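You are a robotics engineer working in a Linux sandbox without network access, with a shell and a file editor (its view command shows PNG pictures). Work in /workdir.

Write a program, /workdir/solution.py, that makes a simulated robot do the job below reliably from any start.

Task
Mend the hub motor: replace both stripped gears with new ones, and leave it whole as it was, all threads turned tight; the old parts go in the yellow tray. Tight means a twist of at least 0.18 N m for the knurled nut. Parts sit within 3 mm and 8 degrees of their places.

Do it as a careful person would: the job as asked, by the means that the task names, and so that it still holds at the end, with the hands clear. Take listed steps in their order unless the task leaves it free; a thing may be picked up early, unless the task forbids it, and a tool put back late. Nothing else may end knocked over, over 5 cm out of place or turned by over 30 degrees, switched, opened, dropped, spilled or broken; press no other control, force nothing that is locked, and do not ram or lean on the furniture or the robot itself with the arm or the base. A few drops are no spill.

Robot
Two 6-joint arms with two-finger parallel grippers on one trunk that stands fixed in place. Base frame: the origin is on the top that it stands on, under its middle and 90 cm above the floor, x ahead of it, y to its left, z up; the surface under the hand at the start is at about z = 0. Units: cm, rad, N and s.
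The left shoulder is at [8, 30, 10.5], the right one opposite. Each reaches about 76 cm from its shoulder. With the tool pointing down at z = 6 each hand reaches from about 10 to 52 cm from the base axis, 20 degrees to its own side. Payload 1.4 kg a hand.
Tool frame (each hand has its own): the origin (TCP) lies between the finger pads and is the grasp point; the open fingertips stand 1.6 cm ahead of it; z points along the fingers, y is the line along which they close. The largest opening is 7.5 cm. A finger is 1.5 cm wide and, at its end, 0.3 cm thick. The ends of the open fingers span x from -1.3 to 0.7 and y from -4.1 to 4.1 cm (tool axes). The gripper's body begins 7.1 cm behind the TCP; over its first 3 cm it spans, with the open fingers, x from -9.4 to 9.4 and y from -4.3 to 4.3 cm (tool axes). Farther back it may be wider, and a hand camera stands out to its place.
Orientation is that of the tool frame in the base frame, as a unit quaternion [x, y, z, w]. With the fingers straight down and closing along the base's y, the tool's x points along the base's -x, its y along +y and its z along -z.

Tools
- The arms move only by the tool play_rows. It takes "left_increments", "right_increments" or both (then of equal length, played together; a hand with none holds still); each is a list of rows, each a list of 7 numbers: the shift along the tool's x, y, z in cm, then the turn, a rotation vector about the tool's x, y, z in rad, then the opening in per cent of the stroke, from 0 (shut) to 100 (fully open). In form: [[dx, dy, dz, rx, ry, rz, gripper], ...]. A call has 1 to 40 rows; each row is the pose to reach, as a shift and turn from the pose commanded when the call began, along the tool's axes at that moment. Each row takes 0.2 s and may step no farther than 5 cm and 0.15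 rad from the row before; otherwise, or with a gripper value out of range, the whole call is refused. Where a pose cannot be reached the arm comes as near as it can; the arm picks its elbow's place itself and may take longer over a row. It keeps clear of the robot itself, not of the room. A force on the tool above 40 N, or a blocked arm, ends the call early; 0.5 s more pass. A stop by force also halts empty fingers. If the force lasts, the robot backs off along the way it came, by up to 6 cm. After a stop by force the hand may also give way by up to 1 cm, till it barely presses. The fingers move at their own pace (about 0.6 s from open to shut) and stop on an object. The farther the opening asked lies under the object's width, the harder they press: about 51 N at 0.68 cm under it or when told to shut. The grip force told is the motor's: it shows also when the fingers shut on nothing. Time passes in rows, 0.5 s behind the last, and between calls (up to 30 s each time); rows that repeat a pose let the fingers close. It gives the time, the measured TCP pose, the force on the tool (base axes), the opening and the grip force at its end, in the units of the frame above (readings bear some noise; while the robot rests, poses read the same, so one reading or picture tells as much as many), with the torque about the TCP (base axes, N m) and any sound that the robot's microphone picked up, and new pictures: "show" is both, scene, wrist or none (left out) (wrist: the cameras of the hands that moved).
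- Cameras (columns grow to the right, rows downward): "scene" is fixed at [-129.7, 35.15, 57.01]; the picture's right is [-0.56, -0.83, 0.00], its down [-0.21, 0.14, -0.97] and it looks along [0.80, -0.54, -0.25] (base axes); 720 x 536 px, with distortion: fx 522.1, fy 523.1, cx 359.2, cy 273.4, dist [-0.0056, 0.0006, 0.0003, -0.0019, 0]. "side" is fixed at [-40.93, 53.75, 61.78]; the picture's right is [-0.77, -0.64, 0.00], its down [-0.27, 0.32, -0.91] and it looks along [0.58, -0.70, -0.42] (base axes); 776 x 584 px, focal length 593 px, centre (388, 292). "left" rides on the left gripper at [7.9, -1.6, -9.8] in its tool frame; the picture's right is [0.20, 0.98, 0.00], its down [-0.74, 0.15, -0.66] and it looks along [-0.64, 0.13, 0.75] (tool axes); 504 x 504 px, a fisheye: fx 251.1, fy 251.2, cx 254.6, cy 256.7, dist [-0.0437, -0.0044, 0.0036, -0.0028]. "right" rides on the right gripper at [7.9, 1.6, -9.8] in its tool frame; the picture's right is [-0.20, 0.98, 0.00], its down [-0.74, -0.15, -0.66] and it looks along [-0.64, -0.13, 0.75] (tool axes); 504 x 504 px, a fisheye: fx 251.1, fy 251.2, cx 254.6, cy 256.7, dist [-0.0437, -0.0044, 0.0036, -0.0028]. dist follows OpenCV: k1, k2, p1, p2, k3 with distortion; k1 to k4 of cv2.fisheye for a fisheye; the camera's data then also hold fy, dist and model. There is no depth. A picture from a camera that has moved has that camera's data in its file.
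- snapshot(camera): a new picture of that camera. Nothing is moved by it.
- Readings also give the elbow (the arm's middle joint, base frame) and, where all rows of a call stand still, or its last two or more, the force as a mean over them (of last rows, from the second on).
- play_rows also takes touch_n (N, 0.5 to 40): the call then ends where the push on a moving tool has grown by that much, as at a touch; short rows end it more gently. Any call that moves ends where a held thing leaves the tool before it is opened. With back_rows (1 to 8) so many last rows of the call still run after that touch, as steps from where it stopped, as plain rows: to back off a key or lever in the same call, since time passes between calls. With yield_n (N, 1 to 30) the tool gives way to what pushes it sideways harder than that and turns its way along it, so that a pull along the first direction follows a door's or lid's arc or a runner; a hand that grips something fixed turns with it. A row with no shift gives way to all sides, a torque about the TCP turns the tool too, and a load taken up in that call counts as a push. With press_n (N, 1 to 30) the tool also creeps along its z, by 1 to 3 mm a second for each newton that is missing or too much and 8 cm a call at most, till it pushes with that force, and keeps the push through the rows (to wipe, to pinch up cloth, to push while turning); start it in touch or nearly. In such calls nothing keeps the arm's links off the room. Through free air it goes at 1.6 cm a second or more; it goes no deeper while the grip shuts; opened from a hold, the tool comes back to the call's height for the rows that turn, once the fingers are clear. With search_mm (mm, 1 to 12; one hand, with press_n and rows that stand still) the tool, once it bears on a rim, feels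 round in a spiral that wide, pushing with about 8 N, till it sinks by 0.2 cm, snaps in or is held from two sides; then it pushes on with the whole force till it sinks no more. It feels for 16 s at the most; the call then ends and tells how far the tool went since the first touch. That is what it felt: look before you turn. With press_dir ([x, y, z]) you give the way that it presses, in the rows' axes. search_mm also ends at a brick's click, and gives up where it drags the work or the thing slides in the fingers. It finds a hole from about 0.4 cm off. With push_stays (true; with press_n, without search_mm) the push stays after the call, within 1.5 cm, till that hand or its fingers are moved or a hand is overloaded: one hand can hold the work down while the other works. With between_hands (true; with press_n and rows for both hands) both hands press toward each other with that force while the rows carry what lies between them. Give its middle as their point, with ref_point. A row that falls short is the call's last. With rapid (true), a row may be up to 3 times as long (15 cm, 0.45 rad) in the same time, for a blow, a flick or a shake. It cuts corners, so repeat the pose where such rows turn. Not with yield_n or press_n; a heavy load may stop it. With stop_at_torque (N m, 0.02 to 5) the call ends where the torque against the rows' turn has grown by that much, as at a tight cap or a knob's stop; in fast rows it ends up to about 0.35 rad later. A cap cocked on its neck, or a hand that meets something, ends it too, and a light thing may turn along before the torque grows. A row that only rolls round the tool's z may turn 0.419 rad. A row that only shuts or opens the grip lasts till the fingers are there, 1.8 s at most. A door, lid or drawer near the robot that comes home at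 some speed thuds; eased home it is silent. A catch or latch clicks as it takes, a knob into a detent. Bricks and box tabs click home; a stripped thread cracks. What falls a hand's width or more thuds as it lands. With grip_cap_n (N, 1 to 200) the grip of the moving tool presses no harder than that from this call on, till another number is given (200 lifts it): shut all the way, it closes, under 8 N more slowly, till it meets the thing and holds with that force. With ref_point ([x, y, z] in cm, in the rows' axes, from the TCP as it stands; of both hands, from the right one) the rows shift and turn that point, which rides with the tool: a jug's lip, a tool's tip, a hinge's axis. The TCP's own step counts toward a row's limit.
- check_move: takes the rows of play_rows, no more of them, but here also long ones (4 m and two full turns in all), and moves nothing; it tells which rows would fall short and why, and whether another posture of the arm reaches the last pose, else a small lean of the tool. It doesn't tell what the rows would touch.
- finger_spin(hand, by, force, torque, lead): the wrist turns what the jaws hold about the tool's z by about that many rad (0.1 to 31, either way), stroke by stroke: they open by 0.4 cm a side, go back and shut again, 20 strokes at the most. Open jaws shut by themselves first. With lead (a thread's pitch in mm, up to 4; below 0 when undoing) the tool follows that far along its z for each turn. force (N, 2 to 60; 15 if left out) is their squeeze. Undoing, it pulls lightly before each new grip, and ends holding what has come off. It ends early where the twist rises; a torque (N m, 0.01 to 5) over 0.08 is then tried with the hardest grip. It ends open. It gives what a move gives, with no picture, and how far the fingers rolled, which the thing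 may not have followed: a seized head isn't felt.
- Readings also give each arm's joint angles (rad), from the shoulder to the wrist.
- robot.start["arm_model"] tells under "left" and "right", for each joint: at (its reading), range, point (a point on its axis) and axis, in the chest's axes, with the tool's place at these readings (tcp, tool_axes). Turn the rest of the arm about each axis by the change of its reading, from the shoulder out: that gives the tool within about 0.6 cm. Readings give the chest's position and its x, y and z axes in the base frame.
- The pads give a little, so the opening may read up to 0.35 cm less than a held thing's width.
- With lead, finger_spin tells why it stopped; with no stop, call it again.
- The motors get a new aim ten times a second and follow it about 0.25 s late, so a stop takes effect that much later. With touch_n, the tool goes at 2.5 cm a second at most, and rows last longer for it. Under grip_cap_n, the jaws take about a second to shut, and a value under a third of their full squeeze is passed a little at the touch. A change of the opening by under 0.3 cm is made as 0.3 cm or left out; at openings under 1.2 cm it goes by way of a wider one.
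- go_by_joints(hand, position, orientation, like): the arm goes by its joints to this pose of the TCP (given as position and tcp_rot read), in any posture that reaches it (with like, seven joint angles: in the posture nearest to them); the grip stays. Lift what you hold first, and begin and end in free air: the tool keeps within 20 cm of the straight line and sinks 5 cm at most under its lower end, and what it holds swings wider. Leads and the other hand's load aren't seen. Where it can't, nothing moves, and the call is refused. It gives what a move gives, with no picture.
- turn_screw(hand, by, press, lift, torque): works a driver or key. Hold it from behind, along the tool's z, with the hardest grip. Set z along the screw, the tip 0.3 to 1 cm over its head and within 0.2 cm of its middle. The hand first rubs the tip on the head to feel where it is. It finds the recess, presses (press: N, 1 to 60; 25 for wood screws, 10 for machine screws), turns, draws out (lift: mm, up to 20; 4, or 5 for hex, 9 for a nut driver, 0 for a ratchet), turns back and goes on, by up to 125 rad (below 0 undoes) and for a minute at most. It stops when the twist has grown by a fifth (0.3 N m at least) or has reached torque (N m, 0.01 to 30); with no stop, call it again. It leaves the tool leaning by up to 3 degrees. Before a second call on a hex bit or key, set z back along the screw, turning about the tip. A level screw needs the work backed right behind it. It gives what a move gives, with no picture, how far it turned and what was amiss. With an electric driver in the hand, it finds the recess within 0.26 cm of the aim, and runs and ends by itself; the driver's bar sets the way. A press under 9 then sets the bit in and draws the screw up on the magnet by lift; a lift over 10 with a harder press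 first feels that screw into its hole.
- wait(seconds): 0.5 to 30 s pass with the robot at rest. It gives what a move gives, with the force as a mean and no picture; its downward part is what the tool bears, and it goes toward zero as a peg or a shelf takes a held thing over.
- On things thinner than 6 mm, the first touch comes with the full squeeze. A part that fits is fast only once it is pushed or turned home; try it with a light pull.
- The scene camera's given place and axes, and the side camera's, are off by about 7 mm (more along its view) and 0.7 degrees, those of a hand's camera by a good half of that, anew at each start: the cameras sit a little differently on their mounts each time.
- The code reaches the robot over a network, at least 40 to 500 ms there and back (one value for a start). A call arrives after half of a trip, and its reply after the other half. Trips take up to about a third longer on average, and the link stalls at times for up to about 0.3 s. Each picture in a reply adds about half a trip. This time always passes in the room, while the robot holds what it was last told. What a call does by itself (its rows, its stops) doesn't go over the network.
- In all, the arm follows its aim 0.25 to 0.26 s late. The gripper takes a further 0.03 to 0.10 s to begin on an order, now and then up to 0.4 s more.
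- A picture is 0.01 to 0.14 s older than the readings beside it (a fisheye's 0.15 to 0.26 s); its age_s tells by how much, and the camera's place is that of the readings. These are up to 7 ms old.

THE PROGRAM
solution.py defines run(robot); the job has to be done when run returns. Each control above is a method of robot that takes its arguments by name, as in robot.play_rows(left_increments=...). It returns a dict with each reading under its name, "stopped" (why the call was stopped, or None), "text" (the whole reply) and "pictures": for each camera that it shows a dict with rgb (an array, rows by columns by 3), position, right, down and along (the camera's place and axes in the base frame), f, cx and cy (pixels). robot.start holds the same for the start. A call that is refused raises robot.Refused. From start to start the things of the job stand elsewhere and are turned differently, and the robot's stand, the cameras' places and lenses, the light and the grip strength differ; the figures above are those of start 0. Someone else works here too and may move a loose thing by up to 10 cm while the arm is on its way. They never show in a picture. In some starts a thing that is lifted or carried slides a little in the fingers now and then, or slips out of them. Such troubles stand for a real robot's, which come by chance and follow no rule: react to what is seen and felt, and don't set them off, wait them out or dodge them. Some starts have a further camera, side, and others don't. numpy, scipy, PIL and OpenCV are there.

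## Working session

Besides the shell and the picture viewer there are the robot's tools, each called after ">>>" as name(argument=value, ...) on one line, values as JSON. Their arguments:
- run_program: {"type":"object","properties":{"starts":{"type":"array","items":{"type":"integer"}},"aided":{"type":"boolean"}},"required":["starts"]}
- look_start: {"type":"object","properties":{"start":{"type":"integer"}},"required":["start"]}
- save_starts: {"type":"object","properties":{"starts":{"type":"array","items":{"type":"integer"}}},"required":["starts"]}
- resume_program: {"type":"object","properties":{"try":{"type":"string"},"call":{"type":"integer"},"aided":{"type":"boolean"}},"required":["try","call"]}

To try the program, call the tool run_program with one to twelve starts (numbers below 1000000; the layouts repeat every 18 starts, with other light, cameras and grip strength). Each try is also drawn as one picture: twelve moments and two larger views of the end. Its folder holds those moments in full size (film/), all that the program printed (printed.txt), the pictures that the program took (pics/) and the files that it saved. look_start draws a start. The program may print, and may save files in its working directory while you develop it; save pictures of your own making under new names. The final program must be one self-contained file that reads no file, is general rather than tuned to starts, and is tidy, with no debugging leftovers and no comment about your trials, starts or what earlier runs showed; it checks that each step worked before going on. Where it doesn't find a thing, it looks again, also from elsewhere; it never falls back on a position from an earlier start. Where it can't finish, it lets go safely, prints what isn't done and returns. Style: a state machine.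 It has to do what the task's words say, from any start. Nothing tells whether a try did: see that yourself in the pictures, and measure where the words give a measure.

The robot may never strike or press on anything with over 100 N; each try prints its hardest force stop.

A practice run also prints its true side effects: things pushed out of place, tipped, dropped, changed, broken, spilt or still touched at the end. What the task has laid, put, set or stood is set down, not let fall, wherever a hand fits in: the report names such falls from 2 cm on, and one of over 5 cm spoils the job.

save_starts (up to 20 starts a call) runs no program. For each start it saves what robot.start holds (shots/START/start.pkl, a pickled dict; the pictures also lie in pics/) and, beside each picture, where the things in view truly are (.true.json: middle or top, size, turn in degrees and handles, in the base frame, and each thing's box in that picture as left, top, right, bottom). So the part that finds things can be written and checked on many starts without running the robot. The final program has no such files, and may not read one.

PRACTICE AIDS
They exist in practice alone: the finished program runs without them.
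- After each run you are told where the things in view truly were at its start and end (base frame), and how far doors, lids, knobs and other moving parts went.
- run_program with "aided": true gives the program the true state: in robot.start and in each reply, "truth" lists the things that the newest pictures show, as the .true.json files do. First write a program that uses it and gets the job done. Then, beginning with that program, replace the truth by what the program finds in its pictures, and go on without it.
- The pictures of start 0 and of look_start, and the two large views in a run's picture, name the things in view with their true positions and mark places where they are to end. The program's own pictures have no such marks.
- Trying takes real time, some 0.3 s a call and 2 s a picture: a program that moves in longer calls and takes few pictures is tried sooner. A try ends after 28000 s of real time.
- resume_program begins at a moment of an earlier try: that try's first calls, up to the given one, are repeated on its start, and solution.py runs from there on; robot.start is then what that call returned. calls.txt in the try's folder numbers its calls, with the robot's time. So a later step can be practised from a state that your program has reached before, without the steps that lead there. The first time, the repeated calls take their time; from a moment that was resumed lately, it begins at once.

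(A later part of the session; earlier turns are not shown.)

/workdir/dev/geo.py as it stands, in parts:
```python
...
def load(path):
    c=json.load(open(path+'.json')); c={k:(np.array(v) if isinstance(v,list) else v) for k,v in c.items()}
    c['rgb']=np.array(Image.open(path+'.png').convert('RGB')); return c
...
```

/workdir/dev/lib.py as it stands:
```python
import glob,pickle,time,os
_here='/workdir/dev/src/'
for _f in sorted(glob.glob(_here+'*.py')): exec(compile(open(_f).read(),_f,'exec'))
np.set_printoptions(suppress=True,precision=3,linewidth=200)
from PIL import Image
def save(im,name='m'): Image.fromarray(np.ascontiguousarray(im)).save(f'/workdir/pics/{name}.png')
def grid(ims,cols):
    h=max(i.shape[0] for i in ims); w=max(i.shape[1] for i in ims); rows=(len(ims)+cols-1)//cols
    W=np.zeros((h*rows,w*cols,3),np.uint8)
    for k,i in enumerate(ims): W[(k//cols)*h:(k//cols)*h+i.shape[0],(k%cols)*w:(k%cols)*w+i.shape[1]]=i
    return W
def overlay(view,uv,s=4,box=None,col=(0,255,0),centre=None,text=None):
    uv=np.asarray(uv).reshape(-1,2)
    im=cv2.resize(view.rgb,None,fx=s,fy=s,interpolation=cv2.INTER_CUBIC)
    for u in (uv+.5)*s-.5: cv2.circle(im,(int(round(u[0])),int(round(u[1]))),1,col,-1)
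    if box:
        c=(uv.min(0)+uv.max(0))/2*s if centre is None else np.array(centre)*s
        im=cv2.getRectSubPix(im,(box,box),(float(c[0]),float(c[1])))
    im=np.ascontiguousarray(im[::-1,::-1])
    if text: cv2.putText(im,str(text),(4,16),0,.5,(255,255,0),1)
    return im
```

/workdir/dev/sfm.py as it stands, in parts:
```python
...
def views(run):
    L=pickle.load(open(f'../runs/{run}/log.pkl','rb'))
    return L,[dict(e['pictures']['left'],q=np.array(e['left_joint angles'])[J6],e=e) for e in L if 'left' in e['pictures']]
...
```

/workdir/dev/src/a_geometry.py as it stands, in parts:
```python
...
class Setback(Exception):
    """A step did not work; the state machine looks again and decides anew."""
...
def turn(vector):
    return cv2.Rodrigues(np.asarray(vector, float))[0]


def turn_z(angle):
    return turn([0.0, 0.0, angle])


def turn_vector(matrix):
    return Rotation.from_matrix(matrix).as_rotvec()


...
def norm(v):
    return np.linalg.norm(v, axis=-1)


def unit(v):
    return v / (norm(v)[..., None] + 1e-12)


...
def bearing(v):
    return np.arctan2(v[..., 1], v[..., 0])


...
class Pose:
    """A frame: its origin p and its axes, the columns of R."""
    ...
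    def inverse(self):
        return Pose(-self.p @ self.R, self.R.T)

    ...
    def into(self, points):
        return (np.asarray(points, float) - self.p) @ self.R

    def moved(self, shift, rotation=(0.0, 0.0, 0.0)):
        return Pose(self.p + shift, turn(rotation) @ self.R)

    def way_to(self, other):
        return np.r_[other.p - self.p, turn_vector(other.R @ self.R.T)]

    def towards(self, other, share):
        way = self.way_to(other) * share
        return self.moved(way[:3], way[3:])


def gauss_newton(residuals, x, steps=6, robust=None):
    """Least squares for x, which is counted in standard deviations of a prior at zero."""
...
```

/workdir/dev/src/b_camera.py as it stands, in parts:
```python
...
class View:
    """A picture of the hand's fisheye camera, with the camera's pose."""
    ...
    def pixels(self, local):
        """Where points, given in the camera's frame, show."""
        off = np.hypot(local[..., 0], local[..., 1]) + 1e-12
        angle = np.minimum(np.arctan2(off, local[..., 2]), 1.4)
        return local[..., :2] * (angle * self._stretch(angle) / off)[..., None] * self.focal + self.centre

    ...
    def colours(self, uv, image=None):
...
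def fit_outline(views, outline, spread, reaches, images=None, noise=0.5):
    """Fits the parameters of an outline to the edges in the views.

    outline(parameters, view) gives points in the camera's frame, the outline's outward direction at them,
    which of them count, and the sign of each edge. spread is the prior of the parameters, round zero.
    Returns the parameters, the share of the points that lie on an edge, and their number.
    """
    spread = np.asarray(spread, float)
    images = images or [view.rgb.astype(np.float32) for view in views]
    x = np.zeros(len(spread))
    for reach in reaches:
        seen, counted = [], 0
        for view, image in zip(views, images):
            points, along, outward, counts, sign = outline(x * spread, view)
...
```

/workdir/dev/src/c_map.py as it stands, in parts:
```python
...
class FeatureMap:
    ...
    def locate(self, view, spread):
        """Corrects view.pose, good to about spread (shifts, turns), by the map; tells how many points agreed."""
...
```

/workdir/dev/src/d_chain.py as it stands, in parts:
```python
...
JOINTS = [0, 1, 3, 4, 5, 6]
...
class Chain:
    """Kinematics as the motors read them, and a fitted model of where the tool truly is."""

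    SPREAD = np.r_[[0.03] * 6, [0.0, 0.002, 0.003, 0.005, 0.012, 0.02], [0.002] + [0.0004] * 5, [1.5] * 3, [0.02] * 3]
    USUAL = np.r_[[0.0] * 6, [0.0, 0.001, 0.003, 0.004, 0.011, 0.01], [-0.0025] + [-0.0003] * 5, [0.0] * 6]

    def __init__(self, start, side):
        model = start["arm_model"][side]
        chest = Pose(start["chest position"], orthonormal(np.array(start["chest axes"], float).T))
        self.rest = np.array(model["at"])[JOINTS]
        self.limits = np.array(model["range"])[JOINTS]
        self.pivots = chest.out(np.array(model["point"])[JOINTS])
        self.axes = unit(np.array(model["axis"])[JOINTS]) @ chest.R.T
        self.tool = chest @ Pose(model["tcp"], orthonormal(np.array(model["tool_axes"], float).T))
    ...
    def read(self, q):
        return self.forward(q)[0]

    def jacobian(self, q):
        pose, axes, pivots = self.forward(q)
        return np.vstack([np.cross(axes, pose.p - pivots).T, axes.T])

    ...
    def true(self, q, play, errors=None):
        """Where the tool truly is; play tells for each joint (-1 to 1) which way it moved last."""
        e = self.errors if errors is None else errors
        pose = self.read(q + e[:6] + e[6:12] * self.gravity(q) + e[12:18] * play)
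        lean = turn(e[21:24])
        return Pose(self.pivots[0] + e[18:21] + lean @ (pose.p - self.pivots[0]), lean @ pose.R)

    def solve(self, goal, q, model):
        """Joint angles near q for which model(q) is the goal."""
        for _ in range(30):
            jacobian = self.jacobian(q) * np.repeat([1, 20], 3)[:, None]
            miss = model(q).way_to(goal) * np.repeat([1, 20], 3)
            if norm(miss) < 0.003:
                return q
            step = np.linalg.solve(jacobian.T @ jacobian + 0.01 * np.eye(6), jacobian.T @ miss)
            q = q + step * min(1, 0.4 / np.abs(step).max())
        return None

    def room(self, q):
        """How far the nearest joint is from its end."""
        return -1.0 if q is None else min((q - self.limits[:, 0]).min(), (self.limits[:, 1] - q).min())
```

```bash
cd /workdir/runs; d=$(ls -d *_start0 | tail -1); paste $d/out.txt ${d%0}4/out.txt
```

```text
ramp 3 [ 2  3 -1  6 -2 -2] [-1.3  0.  -0.5]	ramp 3 [ 1  2  2  0 -4 -2] [-0.3 -0.6 -1. ]
ramp 6 [ 2  3  6  4 -2  0] [-2.6  0.1 -2.1]	ramp 6 [4 4 2 5 2 0] [-1.8 -0.5 -1.4]
ramp 9 [5 5 6 9 3 3] [-4.1  0.2 -2.3]	ramp 9 [8 8 4 7 5 7] [-2.8 -0.5 -2.5]
ramp 12 [ 9  8  8 13  7  5] [-4.9  0.  -3.2]	ramp 12 [11  9  9  9  9 10] [-4.3 -1.  -3.7]
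ramp 15 [12 10 13 14 10  8] [-6.5 -0.1 -4.7]	ramp 15 [15  9 14 10 12 14] [-5.8 -1.  -5. ]
ramp 18 [14 15 13 16 12 10] [-7.3 -0.3 -5.6]	ramp 18 [15 15 16 15 16 14] [-7.6  0.1 -6.3]
ramp 21 [17 17 19 18 16 12] [-9.1 -0.1 -7.2]	ramp 21 [20 16 18 15 21 19] [-8.6 -0.5 -7.3]
ramp 24 [19 21 20 20 17 14] [-10.2  -0.1  -8.3]	ramp 24 [18 20 21 21 19 19] [-10.2   0.   -8. ]
ramp 21 [19 21 20 20 17 15] [-10.    0.   -8.3]	ramp 21 [16 22 19 22 19 19] [-10.4   0.4  -8.2]
ramp 18 [17 21 19 20 16 14] [-9.4  0.3 -8. ]	ramp 18 [16 22 19 22 19 19] [-10.2   0.2  -8. ]
ramp 15 [17 15 19 14 17 14] [-8.  -0.3 -7.1]	ramp 15 [15 22 18 21 16 19] [-9.3  0.  -7.5]
ramp 12 [14 14 17 11 14 12] [-7.2  0.  -6.3]	ramp 12 [15 20 18 17 16 19] [-8.5 -0.4 -7.5]
ramp 9 [12 10 15 11 10 10] [-6.6  0.1 -5.2]	ramp 9 [13 13 12 12 14 17] [-5.9  0.  -5. ]
ramp 6 [ 7 10 12  8  9  8] [-4.8  0.2 -4.5]	ramp 6 [ 9 13  5 12 10  7] [-3.6  0.  -3.5]
ramp 3 [5 8 5 8 7 8] [-3.2  0.1 -2.6]	ramp 3 [ 6 11  5  9  7  7] [-3.4  0.  -3.2]
ramp 0 [3 7 3 6 3 7] [-1.7  0.2 -1.9]	ramp 0 [4 6 0 7 5 5] [-2.   0.  -1.4]
ramp -3 [-2  5 -1  2 -2  0] [-0.3  0.5 -0.8]	ramp -3 [ 1  2 -3  3  0  1] [-0.1 -0.2  0.1]
ramp -6 [-2 -2 -4 -3 -4 -2] [ 1.6 -0.1  1. ]	ramp -6 [-3 -5 -5 -5 -4 -2] [ 2.2 -0.2  1.5]
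ramp -9 [-4 -4 -4 -5 -7 -4] [ 2.6 -0.2  1.4]	ramp -9 [-8 -5 -7 -5 -9 -7] [2.9 0.3 2. ]
ramp -12 [ -9  -6  -7  -8 -11  -7] [3.8 0.1 2.6]	ramp -12 [-8 -6 -8 -9 -9 -7] [ 4.  -0.1  3. ]
ramp -15 [-12  -7 -13 -10 -14 -11] [5.7 0.8 4.2]	ramp -15 [-13 -12 -14 -12 -12 -11] [6.4 0.3 4.8]
ramp -18 [-14 -16 -13 -19 -14 -11] [7.6 0.4 5.8]	ramp -18 [-18 -12 -15 -12 -18 -14] [6.9 0.9 5.5]
ramp -21 [-19 -16 -14 -19 -18 -14] [8.2 1.2 6.5]	ramp -21 [-18 -15 -19 -14 -18 -14] [8.2 1.  7.1]
ramp -24 [-21 -16 -27 -20 -21 -23] [11.1  1.2  9. ]	ramp -24 [-24 -17 -24 -16 -21 -18] [9.8 1.2 8.8]
ramp -21 [-19 -18 -25 -20 -19 -23] [11.   0.7  8.9]	ramp -21 [-20 -19 -21 -21 -21 -19] [10.4  0.4  8.3]
ramp -18 [-17 -18 -23 -20 -18 -21] [10.5  0.5  8.6]	ramp -18 [-18 -19 -21 -21 -19 -19] [9.9 0.6 8.2]
ramp -15 [-12 -18 -18 -17 -14 -19] [8.2 0.3 7.3]	ramp -15 [-17 -13 -19 -16 -19 -18] [8.6 0.4 6.8]
ramp -12 [-14 -13 -16 -12 -16 -14] [6.9 0.6 5.7]	ramp -12 [-13 -13 -17 -14 -14 -14] [7.7 0.2 6.2]
ramp -9 [ -9 -13  -9 -12 -12 -14] [ 5.  -0.2  4.3]	ramp -9 [-10 -13 -12 -11  -9 -11] [5.5 0.1 5.2]
ramp -6 [ -5  -9  -7  -8 -11 -14] [ 4.  -0.1  3.1]	ramp -6 [ -8  -8  -8  -7 -11 -11] [3.8 0.3 3.3]
ramp -3 [-5 -6 -6 -6 -7 -7] [2.9 0.2 2. ]	ramp -3 [-5 -6 -7 -5 -5 -9] [ 3.  -0.1  2.4]
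ramp 0 [-5 -4 -4 -3 -4 -7] [1.7 0.6 1.3]	ramp 0 [-5 -5 -5 -2 -5 -9] [1.5 0.3 1.7]
ramp 3 [ 0 -4  3 -1 -2 -4] [-0.7  0.1 -0.2]	ramp 3 [ 1 -5  0 -2 -2 -4] [ 0.  -0.2  0.7]
ramp 6 [ 2  0  5  1  0 -4] [-1.7  0.2 -1.3]	ramp 6 [4 4 0 3 2 3] [-1.3 -0.4 -1.2]
ramp 9 [ 9  3 10  4  5  5] [-3.4 -0.3 -2.5]	ramp 9 [8 4 5 5 7 7] [-2.4 -0.6 -2.1]
ramp 12 [ 9  5 12  6  9  7] [-4.3  0.  -3.4]	ramp 12 [ 9 11  7  7 10  8] [-3.4 -0.5 -3.9]
ramp 15 [17  8 15 14 14 12] [-7.  -0.7 -4.9]	ramp 15 [13 13  9 14 14 12] [-5.7  0.1 -4.6]
ramp 18 [17 14 17 14 17 12] [-7.9 -0.2 -6.2]	ramp 18 [18 15 18 15 17 17] [-8.1 -0.5 -6.6]
ramp 21 [19 17 20 18 19 21] [-9.7 -0.4 -7.5]	ramp 21 [20 16 19 19 21 19] [-9.2 -0.4 -7.1]
ramp 24 [21 22 20 23 21 21] [-10.8   0.   -8.4]	ramp 24 [20 22 19 22 21 19] [-10.3  -0.2  -8.4]
a 0 [-4 -2 -1 -3  0 -4] [0.9 0.9 0.2]	a 0 [ 2 -3 -2  2  2  1] [ 0.  -0.2  0.6]
a 1 [ 2 -4 -2 -1  0  1] [ 0.5 -0.2  1. ]	a 1 [-3 -1 -3 -2  0 -4] [1.3 0.6 0.9]
a 2 [-4 -2 -1 -1  0 -2] [0.3 1.1 0.3]	a 2 [-1 -3 -2  0 -2 -2] [0.1 0.3 0.6]
a 3 [ 2  0 -6  2  0 -2] [ 1.1 -0.2  1.4]	a 3 [-1 -1 -2  2  2 -4] [0.1 0.7 0.5]
a 4 [-2  0 -2  1 -2 -4] [0.7 0.3 0.7]	a 4 [ 1 -5  0 -2  0 -6] [ 0.  -0.1  0.9]
a 5 [ 0 -4  1 -3  0 -4] [0.3 0.4 0.2]	a 5 [-5 -1 -2  2  0 -2] [0.2 1.1 0.6]
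b 0 [-4 -4  1 -3 -2 -2] [0.3 0.5 0.4]	b 0 [-1 -3  2 -2  0 -4] [-0.1  0.5 -0.1]
b 1 [ 2 -4  1 -1  0  3] [ 0.1 -0.2  0.4]	b 1 [-1 -3  2 -2  0 -2] [-0.1  0.2  0.2]
b 2 [-2 -2 -2  2  0 -4] [0.3 0.7 1. ]	b 2 [-3 -3  2 -4 -2 -4] [0.7 0.4 0.1]
b 3 [-2  0 -4  4 -2 -2] [-0.1  0.3  0.7]	b 3 [ 1 -3  0  0  0  0] [-0.3 -0.3  0.3]
b 4 [-2  0 -4  1  2  0] [1.2 0.3 1. ]	b 4 [-1 -3  0 -2  2 -4] [0.6 0.2 0.2]
b 5 [ 3 -4  1 -3  0 -2] [ 0.  -0.7  0.3]	b 5 [-3 -3 -3  2 -2 -4] [0.7 0.7 1.3]
c 0 [ 0 -2 -1  1 -2 -2] [-0.3 -0.1  0.1]	c 0 [ 1  1 -2  2  0 -2] [ 0.4 -0.1  0.5]
c 1 [ 0 -2 -1  1 -2 -7] [-0.1  0.6  0.3]	c 1 [-1 -1 -2  0  0 -4] [0.2 0.6 0.4]
c 2 [ 0 -2 -2  1  0 -2] [0.3 0.3 0.7]	c 2 [-1 -3  0 -2  0 -2] [0.5 0.3 0.4]
c 3 [-2 -2  1  1 -2 -6] [-0.2  0.7  0.1]	c 3 [-3 -1 -2  0  0 -4] [0.5 0.7 0.1]
```

```bash
cd /workdir/dev; cat > f4.py <<'E'
from lib import *
D=pickle.load(open('f1.pkl','rb')); P,S=pickle.load(open('f3.pkl','rb')); SP=np.r_[[.5]*3,[.006]*3]
for run in ['003_start0','003_start3','004_start4']:
    C,A,F,M,c=D[run]; m0,x0=S[run]
    L=pickle.load(open(f'../runs/{run}/log.pkl','rb')); E=[e for e in L if 'left' in e['pictures'] and e['left_width']>7]
    m=m0.moved(x0[24:27]*.5,x0[27:30]*.006); e=C.USUAL+x0[:24]*C.SPREAD; e0=e.copy(); e0[12]=0
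    rows=[]
    for v,en in zip(A,E):
        T=C.true(v.q,v.play,e0); T=T.moved(v.tcp.p-C.read(v.q).p)
        w=(T@m).way_to(v.pose); J=C.jacobian(v.q); r=v.pose.p-C.pivots[0]; tang=np.cross(C.axes[0],r)
        tau=J.T@np.r_[np.array(en.get('left_mean force',en['left_force']))/100,en['left_ft_torque']]
        dq=C.solve(Pose(en['cp'],en['cR']),v.q,C.read)-v.q if 'cp' in en else np.zeros(6)
        rows.append([w[:3]@tang/(tang@tang)*1000,w[3:]@C.axes[0]*1000,v.play[0],tau[0],dq[0]*1000, *(v.tcp.p-C.read(v.q).p)*10])
    print(run); print(np.array(rows).round(2))
E
python f4.py
```

```text
003_start0
[[ 6.27 -0.81  0.    0.25  0.   -0.04  0.49 -0.21]
 [-1.63 -1.7   1.   -0.14  3.89  0.01  0.23 -0.17]
 [-1.54 -1.94  1.   -0.03 -1.93 -0.13  0.47 -0.3 ]
 [-3.51 -2.31  1.   -0.02  4.42  0.12 -0.    0.11]
 [ 3.55  3.75 -1.    0.18 -2.11  0.3  -0.15  0.27]
 [ 4.23  2.91 -1.   -0.08 -2.48  0.09 -0.47  0.66]
 [-1.   -2.55  1.   -0.05  0.41  0.62  0.33  0.08]
 [-1.06 -2.92  1.   -0.11  2.9   0.27  0.04 -0.14]
 [ 1.65  2.04 -1.    0.26 -4.59  0.24  0.15  0.08]
 [ 2.36  0.84 -1.    0.18 -2.88  0.47  0.05  0.13]
 [-1.88 -3.82  1.   -0.12  1.89  0.24  0.1   0.1 ]
 [-2.46 -2.48  1.   -0.29  2.67  0.05  0.28 -0.28]
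 [-1.56 -2.77  1.    0.15  1.02  0.36 -0.    0.3 ]
 [-1.29 -2.57  1.    0.12  3.26  0.02 -0.19  0.19]
 [ 3.32  1.76 -1.    0.24 -2.99  0.27  0.55  0.1 ]
 [ 2.42  3.19 -1.    0.11 -2.49  0.11 -0.24 -0.29]
 [ 2.63  2.7  -1.    0.03 -2.2   0.19  0.14 -0.15]
 [ 4.18  2.61 -1.    0.14 -5.32 -0.12  0.29 -0.06]
 [ 5.64  1.85 -1.    0.02 -6.24  0.5   0.57  0.23]
 [ 2.22 -3.84  1.   -0.11 -3.56 -0.14  0.53 -0.18]
 [ 0.22 -2.1   1.    0.   -0.36  0.64  0.2  -0.1 ]
 [-0.5  -1.01  1.   -0.02 -2.37  0.38 -0.09 -0.1 ]]
003_start3
[[ 3.73 -1.2   0.    0.14  0.   -0.15  0.2   0.5 ]
 [-1.59 -2.9   1.   -0.14  2.13 -0.1   0.21  0.16]
 [-2.04 -1.06  1.    0.02  1.38 -0.03 -0.17  0.19]
 [-1.04 -3.84  1.    0.05  0.67  0.1   0.38  0.25]
 [ 3.26  2.16 -1.   -0.02 -3.89 -0.03  0.31  0.2 ]
 [ 2.55  2.72 -1.   -0.17  0.73 -0.18 -0.09  0.02]
 [-1.07 -3.74  1.   -0.16  0.66  0.12  0.67  0.29]
 [-1.34 -3.25  1.    0.03  2.2   0.1   0.33  0.19]
 [ 2.22  3.31 -1.    0.17 -2.34 -0.28  0.38  0.49]
 [ 2.15  2.09 -1.    0.14 -4.6   0.08  0.12  0.38]
 [-2.23 -2.12  1.   -0.12  2.12 -0.03 -0.2   0.19]
 [-2.7  -3.89  1.   -0.28  5.93  0.03 -0.12  0.2 ]
 [-2.97 -1.77  1.    0.02  4.27 -0.24  0.32  0.44]
 [-1.27 -3.37  1.    0.02  2.48 -0.1   0.19  0.32]
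 [ 1.88  3.9  -1.    0.24 -0.75 -0.19  0.07  0.37]
 [ 0.97  4.17 -1.   -0.03 -2.19  0.    0.08  0.1 ]
 [ 2.97  2.89 -1.    0.06  0.08  0.02 -0.13  0.45]
 [ 3.99  1.91 -1.    0.21 -6.06 -0.15  0.5   0.05]
 [ 1.86  3.24 -1.    0.03 -2.02  0.04 -0.15  0.19]
 [-1.95 -1.33  1.    0.01  0.67  0.1   0.18  0.38]
 [-1.99 -3.22  1.   -0.17 -3.11  0.01  0.35  0.09]
 [-0.91 -2.49  0.67 -0.02 -2.1   0.29  0.15 -0.12]]
004_start4
[[ 0.06 -0.7   0.    0.1   0.    0.2   0.32 -0.12]
 [-0.95  0.8  -0.33  0.09  0.03 -0.43  0.24 -0.12]
 [-2.21 -2.66  1.    0.02  1.45 -0.07 -0.08  0.07]
 [-3.22 -0.76  1.   -0.35  5.92  0.13 -0.62  0.1 ]
 [ 1.12  3.16 -1.    0.15 -1.32 -0.34  0.08 -0.77]
 [ 3.37  1.64 -1.   -0.09 -3.85 -0.25  0.24 -0.46]
 [-2.39 -2.22  1.   -0.04  1.97  0.04 -0.74 -0.08]
 [-3.65 -2.15  1.    0.03  3.72  0.    0.44 -0.13]
 [ 3.02  0.98 -1.    0.04 -5.59  0.21  0.1  -0.23]
 [ 6.8   4.24 -1.    0.08 -1.88 -0.2   0.26 -0.13]
 [ 1.19  1.77 -1.    0.06 -2.31  0.19 -0.18 -0.24]
 [-0.33  1.24 -1.    0.22 -4.78 -0.2   0.32 -0.15]
 [-3.5  -2.68  1.   -0.08 -1.84 -0.04  0.12 -0.19]]
```

```bash
cd /workdir/dev; cat > f5.py <<'E'
from lib import *
D=pickle.load(open('f1.pkl','rb')); P,S=pickle.load(open('f3.pkl','rb')); SP=np.r_[[.5]*3,[.006]*3]
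for run in D:
    C,A,F,M,c=D[run]; m0,x0=S[run]; A=A[1:]
    ms=[(v.tcp.inverse()@v.told) for v in A]; mq=[(C.read(v.q).inverse()@v.told) for v in A]
    if run=='003_start0':
        print(np.std([m0.way_to(m) for m in ms],0)*1000,np.std([m0.way_to(m) for m in mq],0)*1000)
        L=pickle.load(open(f'../runs/{run}/log.pkl','rb')); print({k:v for k,v in L[-1]['pictures']['left'].items() if k!='rgb'})
    mm=m0.moved(*np.split(np.mean([m0.way_to(m) for m in ms],0),2))
    res=[]
    for name in ('q','tcp','told','mix'):
        Q=[v.q if name=='q' else C.solve(v.tcp,v.q,C.read) if name=='tcp' else C.solve(v.told@mm.inverse(),v.q,C.read) for v in A]
        if name=='mix': Q=[(q+v.q)/2 for q,v in zip(Q,A)]
        def r(x):
            m=m0.moved(x[24:27]*.5,x[27:30]*.006); e=C.USUAL+x[:24]*C.SPREAD
            return np.ravel([(C.true(q,v.play,e)@m).way_to(Pose(c+(v.pose.p-c)*(1+.003*x[30]),v.pose.R))/np.repeat([.03,.001],3) for q,v in zip(Q,A)])
        x=gauss_newton(r,x0,3); e=r(x).reshape(-1,6); res.append([e[:,:3].std()*.3,np.degrees(e[:,3:].std()*.001)])
    print(run,np.ravel(res))
E
python f5.py
```

```text
[42.093 21.407 17.225  0.864  0.826  0.731] [44.622 28.857 22.252  0.884  1.038  0.777]Traceback (most recent call last):
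  File "/workdir/dev/f5.py", line 8, in <module>
    L=pickle.load(open(f'../runs/{run}/log.pkl','rb')); print({k:v for k,v in L[-1]['pictures']['left'].items() if k!='rgb'})
                                                                              ~~~~~~~~~~~~~~~~~^^^^^^^^
KeyError: 'left'
```

```bash
cd /workdir/dev; sed -i "s/L\[-1\]\['pictures'\]/L[0]['pictures']/" f5.py; python f5.py
```

```text
[42.093 21.407 17.225  0.864  0.826  0.731] [44.622 28.857 22.252  0.884  1.038  0.777]
{'position': array([22.77, 28.2 , 23.11]), 'right': array([-0.204,  0.979,  0.   ]), 'down': array([0.745, 0.155, 0.648]), 'along': array([ 0.635,  0.133, -0.761]), 'f': 251.1, 'cx': 254.6, 'cy': 256.7, 'fy': 251.2, 'dist': array([-0.044, -0.004,  0.004, -0.003]), 'model': 'fisheye', 'age_s': 0.198}
003_start0 [0.235 0.05  0.214 0.048 0.165 0.033 0.183 0.037]
003_start3 [0.208 0.054 0.213 0.052 0.186 0.038 0.183 0.043]
004_start1 [0.268 0.062 0.288 0.059 0.247 0.051 0.246 0.053]
004_start2 [0.199 0.063 0.258 0.066 0.212 0.051 0.198 0.054]
004_start4 [0.286 0.068 0.275 0.065 0.289 0.054 0.278 0.059]
004_start5 [0.189 0.04  0.196 0.046 0.215 0.039 0.187 0.033]
004_start6 [0.242 0.061 0.235 0.063 0.207 0.049 0.217 0.053]
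004_start7 [0.183 0.063 0.19  0.042 0.19  0.04  0.177 0.049]
```

```bash
cd /workdir/dev; python - <<'E'
s=open('src/d_chain.py').read()
i=s.index("    def solve(")
s=s[:i]+'''    def solve(self, goal, q, model):
        """Joint angles near q for which model(q) is the goal; at a joint's end the place wins over the turn."""
        low, high = self.limits[:, 0] + 0.012, self.limits[:, 1] - 0.012
        weight = np.repeat([1.0, 2.0], 3)
        for _ in range(30):
            jacobian, miss = self.jacobian(q) * weight[:, None], model(q).way_to(goal) * weight
            step = np.linalg.solve(jacobian.T @ jacobian + 1e-4 * np.eye(6), jacobian.T @ miss)
            jacobian *= ~((q <= low) & (step < 0) | (q >= high) & (step > 0))
            step = np.linalg.solve(jacobian.T @ jacobian + 1e-4 * np.eye(6), jacobian.T @ miss)
            q = np.clip(q + step * min(1, 0.4 / (np.abs(step).max() + 1e-9)), low, high)
            if np.abs(step).max() < 2e-4:
                break
        return q
'''
s=s.replace("""    USUAL = np.r_[[0.0] * 6, [0.0, 0.001, 0.003, 0.004, 0.011, 0.01], [-0.0025] + [-0.0003] * 5, [0.0] * 6]
""","""    USUAL = np.r_[[0.0] * 6, [0.0, 0.001, 0.002, 0.004, 0.011, 0.012], [-0.0026] + [-0.0003] * 5, [0.0] * 6]
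""")
open('src/d_chain.py','w').write(s)
s=open('src/b_camera.py').read()
s=s.replace("""    outline(parameters, view) gives points in the camera's frame, the outline's outward direction at them,
    which of them count, and the sign of each edge. spread is the prior of the parameters, round zero.
""","""    outline(parameters, view) gives, in the camera's frame, points and the directions along and out of the
    outline at them, then which of them count and each edge's sign. spread is the parameters' prior, round zero.
""")
open('src/b_camera.py','w').write(s)
E
cat > src/e_hand.py <<'E'


# ---------------------------------------------------------------- the hand

STROKE = 7.5
POINTING_DOWN = np.diag([-1.0, 1.0, -1.0])
FRICTION = np.array([0.003, 0.005, 0.004, 0.004, 0.003, 0.005])


class Hand:
    """The left hand. Its poses are true ones: the readings, corrected by the chain's model and the last picture."""

    def __init__(self, robot):
        self.robot = robot
        self.chain = Chain(robot.start, "left")
        self.q = np.array(robot.start["left_joint angles"])[JOINTS]
        self.play = np.zeros(6)
        self._note(robot.start)
        self.told_mount = self.mount = self.read.inverse() @ View(robot.start["pictures"]["left"]).told
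        self.fix = np.zeros(6)
        self.map = None
        self.order = self.q
        self.opening = self.width
        self.in_step = False

    def _note(self, reply):
        q = np.array(reply["left_joint angles"])[JOINTS]
        self.read = Pose(reply["left_position"], Rotation.from_quat(reply["left_tcp_rot"]).as_matrix())
        miss = np.r_[self.read.p - self.chain.read(q).p, 0, 0, 0]
        q = q + 0.5 * np.linalg.lstsq(self.chain.jacobian(q), miss, rcond=1e-3)[0]
        self._track(q)
        self.width, self.squeeze = reply["left_width"], reply["left_grasp_force"]
        self.force, self.torque = np.array(reply["left_force"]), np.array(reply["left_ft_torque"])
        self.stopped = reply.get("stopped")

    def _track(self, q):
        self.play = np.clip(self.play + (q - self.q) / 0.0026, -1, 1)
        self.q = q

    def _model(self, q, play=None):
        return self.chain.true(q, self.play if play is None else play).moved(self.fix[:3], self.fix[3:])

    @property
    def pose(self):
        return self._model(self.q)

    @property
    def aim(self):
        """The pose that the standing order asks for."""
        return self._model(self.order)

    @property
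    def shoulder(self):
        return self.chain.pivots[0]

    def stance(self, point, lean=0.0, roll=0.0):
        """A pose that points down, leaning outward; at no roll the camera is on the shoulder's side."""
        facing = turn_z(bearing(np.asarray(point) - self.shoulder))
        return Pose(point, facing @ turn([0, -lean, 0]) @ turn_z(roll) @ POINTING_DOWN)

    def joints_for(self, goal):
        """The joint angles of a pose, or None where it is out of reach."""
        first = np.array([-bearing(goal.p - self.shoulder) * -self.chain.axes[0, 2], 0.3, 1.4, 1.2, 1.57, 0.0])
        q = self.chain.solve(goal, first, self._model)
        miss = self._model(q).way_to(goal)
        return q if norm(miss[:3]) < 0.05 and norm(miss[3:]) < 0.2 * DEG else None

    def play_orders(self, orders, opening=None, **options):
        """Plays a list of joint angles as rows."""
        self.opening = self.opening if opening is None else float(np.clip(opening, 0, STROKE))
        for first in range(0, len(orders), 40):
            part, origin = orders[first:first + 40], self.chain.read(self.order)
            ways = [origin.inverse() @ self.chain.read(q) for q in part]
            rows = [[*way.p.tolist(), *turn_vector(way.R).tolist(), 100 * self.opening / STROKE] for way in ways]
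            reply = self.robot.play_rows(left_increments=rows, **options)
            if not reply["stopped"]:
                for q in part:
                    self._track(np.clip(self.q, q - FRICTION, q + FRICTION))
            self._note(reply)
            self.order = part[-1]
            dev.motion(self, reply)  # dev
            if self.stopped or any("out of reach" in key for key in reply):
                self.order, self.in_step = self.q, False
                return False
        return True

    def path(self, goals, pace):
        """Joint angles along straight lines through the goals; pace is the length of a row, in cm."""
        q, here, orders = self.order, self.aim, []
        for goal in goals:
            way = here.way_to(goal)
            count = max(1, int(np.ceil(max(norm(way[:3]) / pace, norm(way[3:]) / min(0.13, 0.2 * pace)))))
            for k in range(1, count + 1):
                q = self.chain.solve(here.towards(goal, k / count), q, self._model)
                orders.append(q)
            here = goal
            if norm(self._model(q).p - goal.p) > 0.3:
                raise Setback("a pose is out of reach")
        return orders

    def move(self, *goals, pace=2.5, opening=None, rest=1, **options):
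        """Goes through the goals; tells whether it got to the end without a stop."""
        orders = self.path(goals, pace)
        return self.play_orders(orders + orders[-1:] * rest, opening, **options)

    def resume(self):
        """Gives the arm a known order again after a stop. The hand has to be in free air."""
        if not self.in_step:
            pose, like = self.chain.read(self.q), np.insert(self.q, 2, 0.0)
            self.order, self.in_step = self.q, True
            self._note(self.robot.go_by_joints(hand="left", position=pose.p.tolist(), like=like.tolist(),
                                               orientation=Rotation.from_matrix(pose.R).as_quat().tolist()))

    def settle(self, goal, within=0.04, tries=6):
        """Nudges the joints against their friction till the tool rests at the goal; tells how far off it is."""
        for _ in range(tries):
            if norm(self.pose.p - goal.p) < within and norm(self.pose.way_to(goal)[3:]) < 0.6 * DEG:
                break
            wanted = self.chain.solve(goal, self.q, self._model)
            for _ in range(2):
                play = np.clip(self.play + (wanted - self.q) / 0.0026, -1, 1)
                wanted = (wanted + self.chain.solve(goal, wanted, lambda q: self._model(q, play))) / 2
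            change = wanted - self.q
            order = np.clip(self.order + change, wanted - 2 * FRICTION, wanted + 2 * FRICTION)
            self.play_orders([order] * 2)
        return norm(self.pose.p - goal.p)

    def grip(self, opening, cap=200):
        self.play_orders([self.order] * (6 if cap < 200 else 2), opening, grip_cap_n=cap)

    def look(self):
        """A new picture; where the map knows the surroundings, it also corrects the hand's pose."""
        view = View(self.robot.snapshot(camera="left")["pictures"]["left"])
        view.q = self.chain.solve(view.told @ self.told_mount.inverse(), self.q, self.chain.read)
        view.play, view.width = self.play, self.width
        view.pose = self.chain.true(view.q, self.play) @ self.mount
        view.agreed = 0
        if self.map:
            view.hidden = gripper_shadow(view, self.mount)
            before = view.pose  # dev
            view.agreed = self.map.locate(view, (0.06, 0.002))
            dev.note("look", view.agreed, before.way_to(view.pose) * [10, 10, 10, 57, 57, 57])  # dev
            self.fix = self.chain.true(self.q, self.play).way_to(view.pose @ self.mount.inverse())
        view.tool = view.pose @ self.mount.inverse()
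        dev.view(view)  # dev
        return view
E
cat > src/f_calibrate.py <<'E'


# ---------------------------------------------------------------- calibration

# A finger's outline as the camera sees it, in tool axes, y counted outward from the pad.
FINGER = np.array([[-3.26, 0.12, -1.69], [-1.81, 0.02, -0.06], [-0.49, 0.02, 1.40], [0.68, 0.02, 1.36],
                   [0.61, 0.28, 1.26], [0.64, 0.74, -1.39], [0.65, 1.53, -3.32]])
FINGER_ROOT = np.array([[-5.0, 0.0, -5.0], [-5.0, 0.0, -8.0], [1.6, 0.0, -7.0], [1.6, 3.0, -7.0], [1.2, 2.6, -4.6]])
TIP = 1.45


def finger_outline(width):
    """Points on the outlines of both fingers, and the directions along and out of them."""
    points, along, outward = [], [], []
    for side in (-1, 1):
        corners = (FINGER + [0, width / 2, 0]) * [1, side, 1]
        for k, count in enumerate((8, 4, 3, 1, 8, 8)):
            edge = corners[k + 1] - corners[k]
            points += [corners[k] + edge * (n + 1) / (count + 1) for n in range(count)]
            along += [unit(edge)] * count
            outward += [[0.8, 0, 0.6] if k == 3 else [0, side * np.sign(k - 3), 0]] * count
    return np.array(points), np.array(along), np.array(outward, float)


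def gripper_shadow(view, mount, margin=3):
    """The pixels that the gripper covers."""
    shadow = np.zeros(view.rgb.shape[:2], np.uint8)
    for side in (-1, 1):
        corners = (np.r_[FINGER, FINGER_ROOT] + [0, view.width / 2, 0]) * [1, side, 1]
        for piece in (corners[1:6], corners[[0, 1, 5, 6]], corners[[0, 6, 7, 8, 9, 10, 11]]):
            cv2.fillConvexPoly(shadow, cv2.convexHull(view.pixels(mount.into(piece)).round().astype(np.int32)), 1)
    for body in ([[x, y, z] for x in (-9, 1.8) for y in (-5, 0, 5) for z in (-7, -10.5)],
                 [[x, y, z] for x in (-7, -1) for y in (-3.2, 3.2) for z in (-10, -20)]):
        cv2.fillConvexPoly(shadow, cv2.convexHull(view.pixels(mount.into(body)).round().astype(np.int32)), 1)
    return cv2.dilate(shadow, np.ones((2 * margin + 1,) * 2, np.uint8)) > 0


def mount_by_fingers(views, mount):
    """Shifts and rolls the camera's mount till the open fingers show where they are."""
    bright = np.percentile([view.rgb.max(2) for view in views], 75, axis=0)
    image = cv2.GaussianBlur(np.log(bright + 10).astype(np.float32), (0, 0), 1.5)
    view, steps = views[0], np.arange(-1.8, 1.81, 0.1)
    points, _, outward = finger_outline(view.width)
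    shifts = np.stack(np.meshgrid(steps, steps, steps[::2]), -1).reshape(-1, 1, 3)
    outside, inside = (view.colours(view.pixels(mount.into(points + k * outward) - shifts), image) for k in (0.12, -0.12))
    mount = mount.moved(mount.R @ shifts[(outside - inside).mean(1).argmax(), 0])

    def outline(x, view):
        points, along, outward = finger_outline(view.width)
        moved = mount.moved(x[:3], [0, 0, x[3]])
        return moved.into(points), along @ moved.R, outward @ moved.R, np.ones(len(points), bool), -np.ones(len(points))

    x, share, _ = fit_outline(views, outline, [0.5, 0.5, 0.5, 0.01], (4, 3, 2, 1.5))
    if share < 0.5:
        raise Setback("the fingers' outline was not found")
    return mount.moved(x[:3], [0, 0, x[3]])


def fit_chain(chain, views, mount):
    """Fits the chain's errors to the views' poses, and the mount's turn about the fingertips; gives the mount."""
    tips = Pose([0.3, 0.0, 1.0])
    spread = np.r_[chain.SPREAD, [0.015, 0.01, 0.02], [0.003, 0.008, 0.001]]

    def parts(x):
        e = x * spread
        return chain.USUAL + e[:24], tips.moved(e[24:27], e[27:]) @ tips.inverse() @ mount

    def residuals(x):
        errors, moved = parts(x)
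        return np.ravel([(chain.true(view.q, view.play, errors) @ moved).way_to(view.pose) / np.repeat([0.025, 0.001], 3)
                         for view in views])

    x = gauss_newton(residuals, gauss_newton(residuals, np.zeros(30), 3), 3, 3)
    dev.note("chain rms", residuals(x).reshape(-1, 6).std(0), "errors", np.degrees(parts(x)[0][:6]), "mount", (x * spread)[24:])  # dev
    if residuals(x).std() > 3:
        raise Setback("the pictures do not agree with the arm's readings")
    chain.errors, mount = parts(x)
    return mount
E
cat > devtools.py <<'E'
import pickle, os, copy, time
np.set_printoptions(suppress=True, precision=2, linewidth=220)
class Dev:
    def __init__(s): s.calls=0; s.f=None; s.views=[]; s.t=0; s.truth=None; s.quiet=False; s.keep={}
    def note(s,*a):
        if s.quiet: return print(*a)
        if s.f is None: s.f=open('dev.txt','a')
        print(f'[{s.calls} {s.t:.0f}s]',*[round(float(x),3) if isinstance(x,(float,np.floating)) else x for x in a],file=s.f,flush=True)
    def motion(s,h,r):
        e=h.aim.way_to(h.pose)
        extra={k:v for k,v in r.items() if not k.startswith(('left_','right_','chest','left joints','right joints')) and k not in ('stopped','text','time_s','pictures','truth')}
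        s.note('  at',h.pose.p,'lag',e[:3]*10,np.degrees(e[3:]).round(1),'F',h.force,'Tz',h.torque[2],'w',h.width,h.squeeze,h.stopped or '',extra or '')
    def view(s,v):
        v.number=len(s.views); v.call=s.calls; v.truth=s.truth; s.views.append(v); s.note('  view',v.number)
    def pack(s,o):
        return pickle.dumps(o)
    def dump(s):
        with open('views.pkl','wb') as f: pickle.dump([flat(v) for v in s.views],f)
        with open('keep.pkl','wb') as f: pickle.dump(flat(s.keep),f)
    def checkpoint(s,job,name=''):
        with open(f'state_{s.calls}.pkl','wb') as f: pickle.dump(flat(job),f)
        s.note('CHECKPOINT',s.calls,name)
    def restore(s,path,robot):
        s.calls=int(path.split('_')[-1][:-4]); return unflat(pickle.load(open(path,'rb')),robot)
def flat(o):
    if isinstance(o,Recorder): return {'__robot':1}
    if isinstance(o,dict): return {k:flat(v) for k,v in o.items()}
    if isinstance(o,(list,tuple)): return type(o)(flat(v) for v in o)
    if callable(o) and hasattr(o,'__self__'): return {'__method':o.__name__}
    if type(o).__name__ in globals() and hasattr(o,'__dict__'): return {'__class':type(o).__name__,'d':flat(o.__dict__)}
    return o
def unflat(o,robot=None):
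    if isinstance(o,dict):
        if '__robot' in o: return robot
        if '__class' in o:
            x=object.__new__(globals()[o['__class']]); x.__dict__.update(unflat(o['d'],robot)); return x
        return {k:unflat(v,robot) for k,v in o.items()}
    if isinstance(o,(list,tuple)): return type(o)(unflat(v,robot) for v in o)
    return o
class Recorder:
    def __init__(s,robot): s._r=robot; s.start=robot.start; s.Refused=robot.Refused
    def __getattr__(s,name):
        f=getattr(s._r,name)
        def call(**k):
            r=f(**k); dev.calls+=1; dev.t=r.get('time_s',dev.t)
            if r.get('truth'): dev.truth=r['truth']
            return r
        return call
def truth_of(name,truth=None):
    t=truth or dev.truth or []
    if isinstance(t,dict): t=t.get('things',[])
    return [{k:v for k,v in x.items() if k not in('box','name')} for x in t if name in x['name']]
dev=Dev()
E
cat >> lib.py <<'E'
exec(compile(open('/workdir/dev/devtools.py').read(),'devtools','exec')); dev.quiet=True
def rundir(run): return run if '/' in run else sorted(glob.glob(f'/workdir/runs/{run}*'))[-1]
def load_views(run): return unflat(pickle.load(open(rundir(run)+'/views.pkl','rb')))
def load_state(run,n=None):
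    fs=sorted(glob.glob(rundir(run)+'/state_*.pkl'),key=lambda f:int(f.split('_')[-1][:-4]))
    return unflat(pickle.load(open(fs[-1] if n is None else rundir(run)+f'/state_{n}.pkl','rb')))
E
cat > f6.py <<'E'
from lib import *
D=pickle.load(open('f1.pkl','rb')); P,S=pickle.load(open('f3.pkl','rb')); ims=[]
for run in D:
    C,A,F,M,c=D[run]; m0,x0=S[run]; A=A[1:]
    for v in A: v.hidden[:]=False; v.q=C.solve(v.told@m0.inverse(),v.q,C.read)
    t=time.time(); m=mount_by_fingers(A,m0); t1=time.time(); m2=fit_chain(C,A,m); ref=m0.moved(x0[24:27]*.5,x0[27:30]*.006)
    print(run,'tip diff mm',(m2.out(ref.into([0,0,1]))-[0,0,1])*10,np.degrees(ref.way_to(m2)[3:]),t1-t,time.time()-t1)
    v=(A+F)[len(ims)+6]; im=v.rgb.copy(); sh=gripper_shadow(v,m2); im[sh]=im[sh]//2+np.array([0,90,0],np.uint8); ims.append(im[::-1,::-1])
save(cv2.resize(grid(ims,4),None,fx=.7,fy=.7))
print(C.axes,C.limits,C.pivots,C.rest)
for s in range(18): st=pickle.load(open(f'../shots/{s}/start.pkl','rb')); print(st['left_position'],end=' ')
E
python f6.py
```

```text
chain rms [2.   1.45 0.8  0.68 1.06 0.49] errors [-0.04  0.28 -0.28 -1.17  2.01 -0.32] mount [-0.01  0.03  0.   -0.01 -0.   -0.  ]
003_start0 tip diff mm [ 0.12  0.52 -0.13] [-0.01  0.05  0.83] 0.8221738338470459 1.1434440612792969
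chain rms [1.14 1.01 0.92 0.48 0.99 0.58] errors [-0.67  0.55 -0.53  2.18 -0.6  -2.65] mount [-0.    0.02  0.   -0.   -0.   -0.  ]
003_start3 tip diff mm [ 0.12  0.31 -0.02] [0.06 0.09 0.31] 0.7174277305603027 1.1519203186035156
chain rms [1.03 1.86 1.26 0.58 1.3  1.27] errors [-0.04  0.09  1.26  0.44 -0.06  1.85] mount [-0.    0.01  0.   -0.01 -0.   -0.  ]
004_start1 tip diff mm [ 0.19  0.24 -0.08] [0.06 0.05 0.55] 0.4620792865753174 0.6608915328979492
chain rms [0.75 1.26 0.91 1.14 0.89 0.67] errors [0.42 0.21 1.05 2.1  2.36 0.17] mount [ 0.01 -0.01  0.   -0.    0.01  0.  ]
004_start2 tip diff mm [ 0.06 -0.05 -0.08] [0.04 0.09 0.31] 0.49381375312805176 0.670008659362793
chain rms [1.77 1.39 1.46 0.73 1.44 0.77] errors [-0.09 -0.21 -0.39  3.39 -2.2  -1.2 ] mount [ 0.02 -0.01 -0.01  0.01  0.    0.  ]
004_start4 tip diff mm [-0.24 -0.39  0.13] [-0.16 -0.07 -0.89] 0.49078989028930664 0.6689634323120117
chain rms [1.   1.06 1.31 0.87 0.91 0.52] errors [-0.86  0.11  0.16 -3.52  0.84 -4.17] mount [ 0.02  0.    0.   -0.    0.   -0.  ]
004_start5 tip diff mm [ 0.15  0.06 -0.04] [ 0.01 -0.2   0.18] 0.511850118637085 0.6508309841156006
chain rms [1.19 0.79 0.86 0.54 1.29 0.71] errors [-0.97 -0.18  0.87 -1.3  -2.5  -2.86] mount [-0.01  0.01  0.01  0.    0.01 -0.  ]
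004_start6 tip diff mm [-0.25  0.04  0.09] [-0.06  0.23 -0.31] 0.4767313003540039 0.6551718711853027
chain rms [0.69 0.97 0.96 0.62 1.15 0.47] errors [ 0.55  0.76  0.54  1.41 -0.2   3.08] mount [ 0.02  0.01  0.    0.   -0.   -0.  ]
004_start7 tip diff mm [ 0.26  0.07 -0.04] [ 0.06 -0.18  0.01] 0.4841926097869873 0.6397743225097656
[[ 0.    0.   -1.  ]
 [ 0.01  1.    0.  ]
 [ 0.01  1.    0.  ]
 [ 0.01  1.    0.  ]
 [ 1.   -0.01 -0.01]
 [ 0.01  0.01  1.  ]] [[-2.58  3.02]
 [-1.54  2.06]
 [ 0.03  3.05]
 [-1.54  1.54]
 [ 0.03  3.11]
 [-2.06  2.06]] [[ 5.98 29.99  6.4 ]
 [ 7.98 29.97 10.49]
 [ 9.84 29.95 36.83]
 [35.06 29.71 36.33]
 [38.96 29.68 28.9 ]
 [34.99 29.7  25.4 ]] [0.01 0.07 1.76 1.32 1.57 0.01]
[30.48, 29.71, 13.28] [30.56, 29.65, 12.63] [30.51, 29.66, 11.94] [30.52, 29.69, 12.09] [30.72, 29.7, 11.9] [30.37, 29.73, 14.31] [30.49, 29.69, 12.89] [30.53, 29.66, 12.32] [30.42, 29.68, 13.38] [30.63, 29.67, 11.82] [30.46, 29.7, 12.63] [30.3, 29.68, 14.15] [30.57, 29.62, 12.03] [30.55, 29.66, 12.11] [30.5, 29.72, 12.69] [30.65, 29.69, 11.9] [30.52, 29.64, 12.17] [30.5, 29.66, 12.72] 
```

View /workdir/pics/m.png

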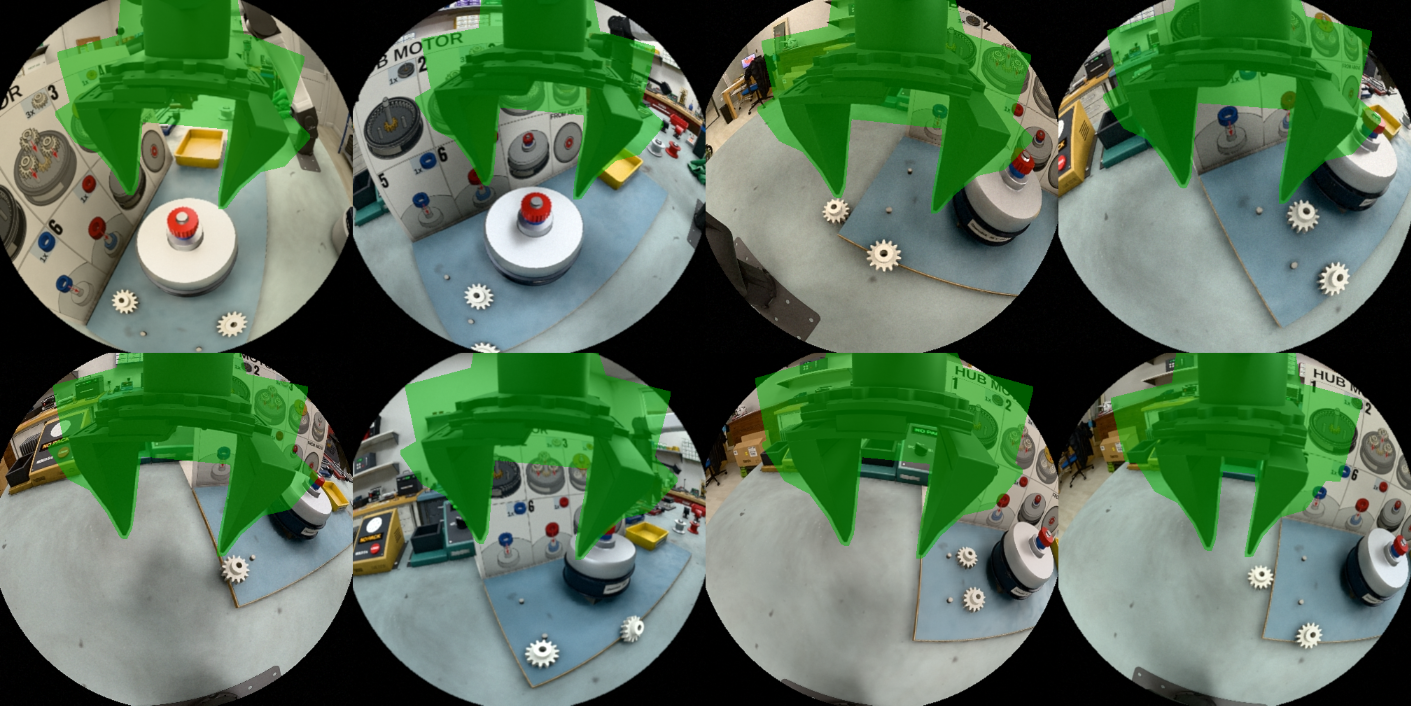

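```bash
cd /workdir/dev; python - <<'E'
s=open('src/f_calibrate.py').read()
s=s.replace("[0.015, 0.01, 0.02], [0.003, 0.008, 0.001]","[0.02, 0.02, 0.02], [0.007, 0.007, 0.001]")
s=s.replace("for x in (-9, 1.8) for y in (-5, 0, 5) for z in (-7, -10.5)","for x in (-6, 0.6) for y in (-4.3, 0, 4.3) for z in (-7.2, -9.8)")
s=s.replace("for x in (-7, -1) for y in (-3.2, 3.2) for z in (-10, -20)","for x in (-7, -2) for y in (-3, 3) for z in (-10, -20)")
s=s.replace("FINGER_ROOT = np.array([[-5.0, 0.0, -5.0], [-5.0, 0.0, -8.0], [1.6, 0.0, -7.0], [1.6, 3.0, -7.0], [1.2, 2.6, -4.6]])","FINGER_ROOT = np.array([[-5.0, 0.0, -5.0], [-5.0, 0.0, -8.0], [0.9, 0.0, -7.2], [0.7, 2.3, -7.2], [0.7, 2.3, -5.0]])")
open('src/f_calibrate.py','w').write(s)
s=open('f6.py').read()
s=s.replace("m2=fit_chain(C,A,m);","m2=fit_chain(C,A,m); m2=fit_chain(C,A,mount_by_fingers(A,m2));")
s=s[:s.index("print(C.axes")]
open('f6.py','w').write(s)
E
python f6.py | grep -v chain
```

```text
003_start0 tip diff mm [-0.11  0.8   0.06] [-0.09  0.03 -0.11] 0.7590892314910889 2.912325382232666
003_start3 tip diff mm [0.07 0.57 0.02] [0.03 0.08 0.03] 0.7091093063354492 2.909189224243164
004_start1 tip diff mm [ 0.1   0.17 -0.05] [0.02 0.07 0.03] 0.47515416145324707 1.7551231384277344
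004_start2 tip diff mm [ 0.23 -0.32 -0.01] [0.03 0.14 0.11] 0.4747450351715088 1.7630500793457031
004_start4 tip diff mm [ 0.13 -0.47 -0.01] [-0.13 -0.01 -0.18] 0.500514030456543 1.6873538494110107
004_start5 tip diff mm [ 0.32  0.03 -0.01] [-0.01 -0.15 -0.02] 0.49202489852905273 1.7332465648651123
004_start6 tip diff mm [-0.09  0.33  0.08] [-0.07  0.27 -0.12] 0.5216450691223145 1.7821378707885742
004_start7 tip diff mm [ 0.3   0.23 -0.08] [ 0.05 -0.17  0.08] 0.4686284065246582 1.7694556713104248
```

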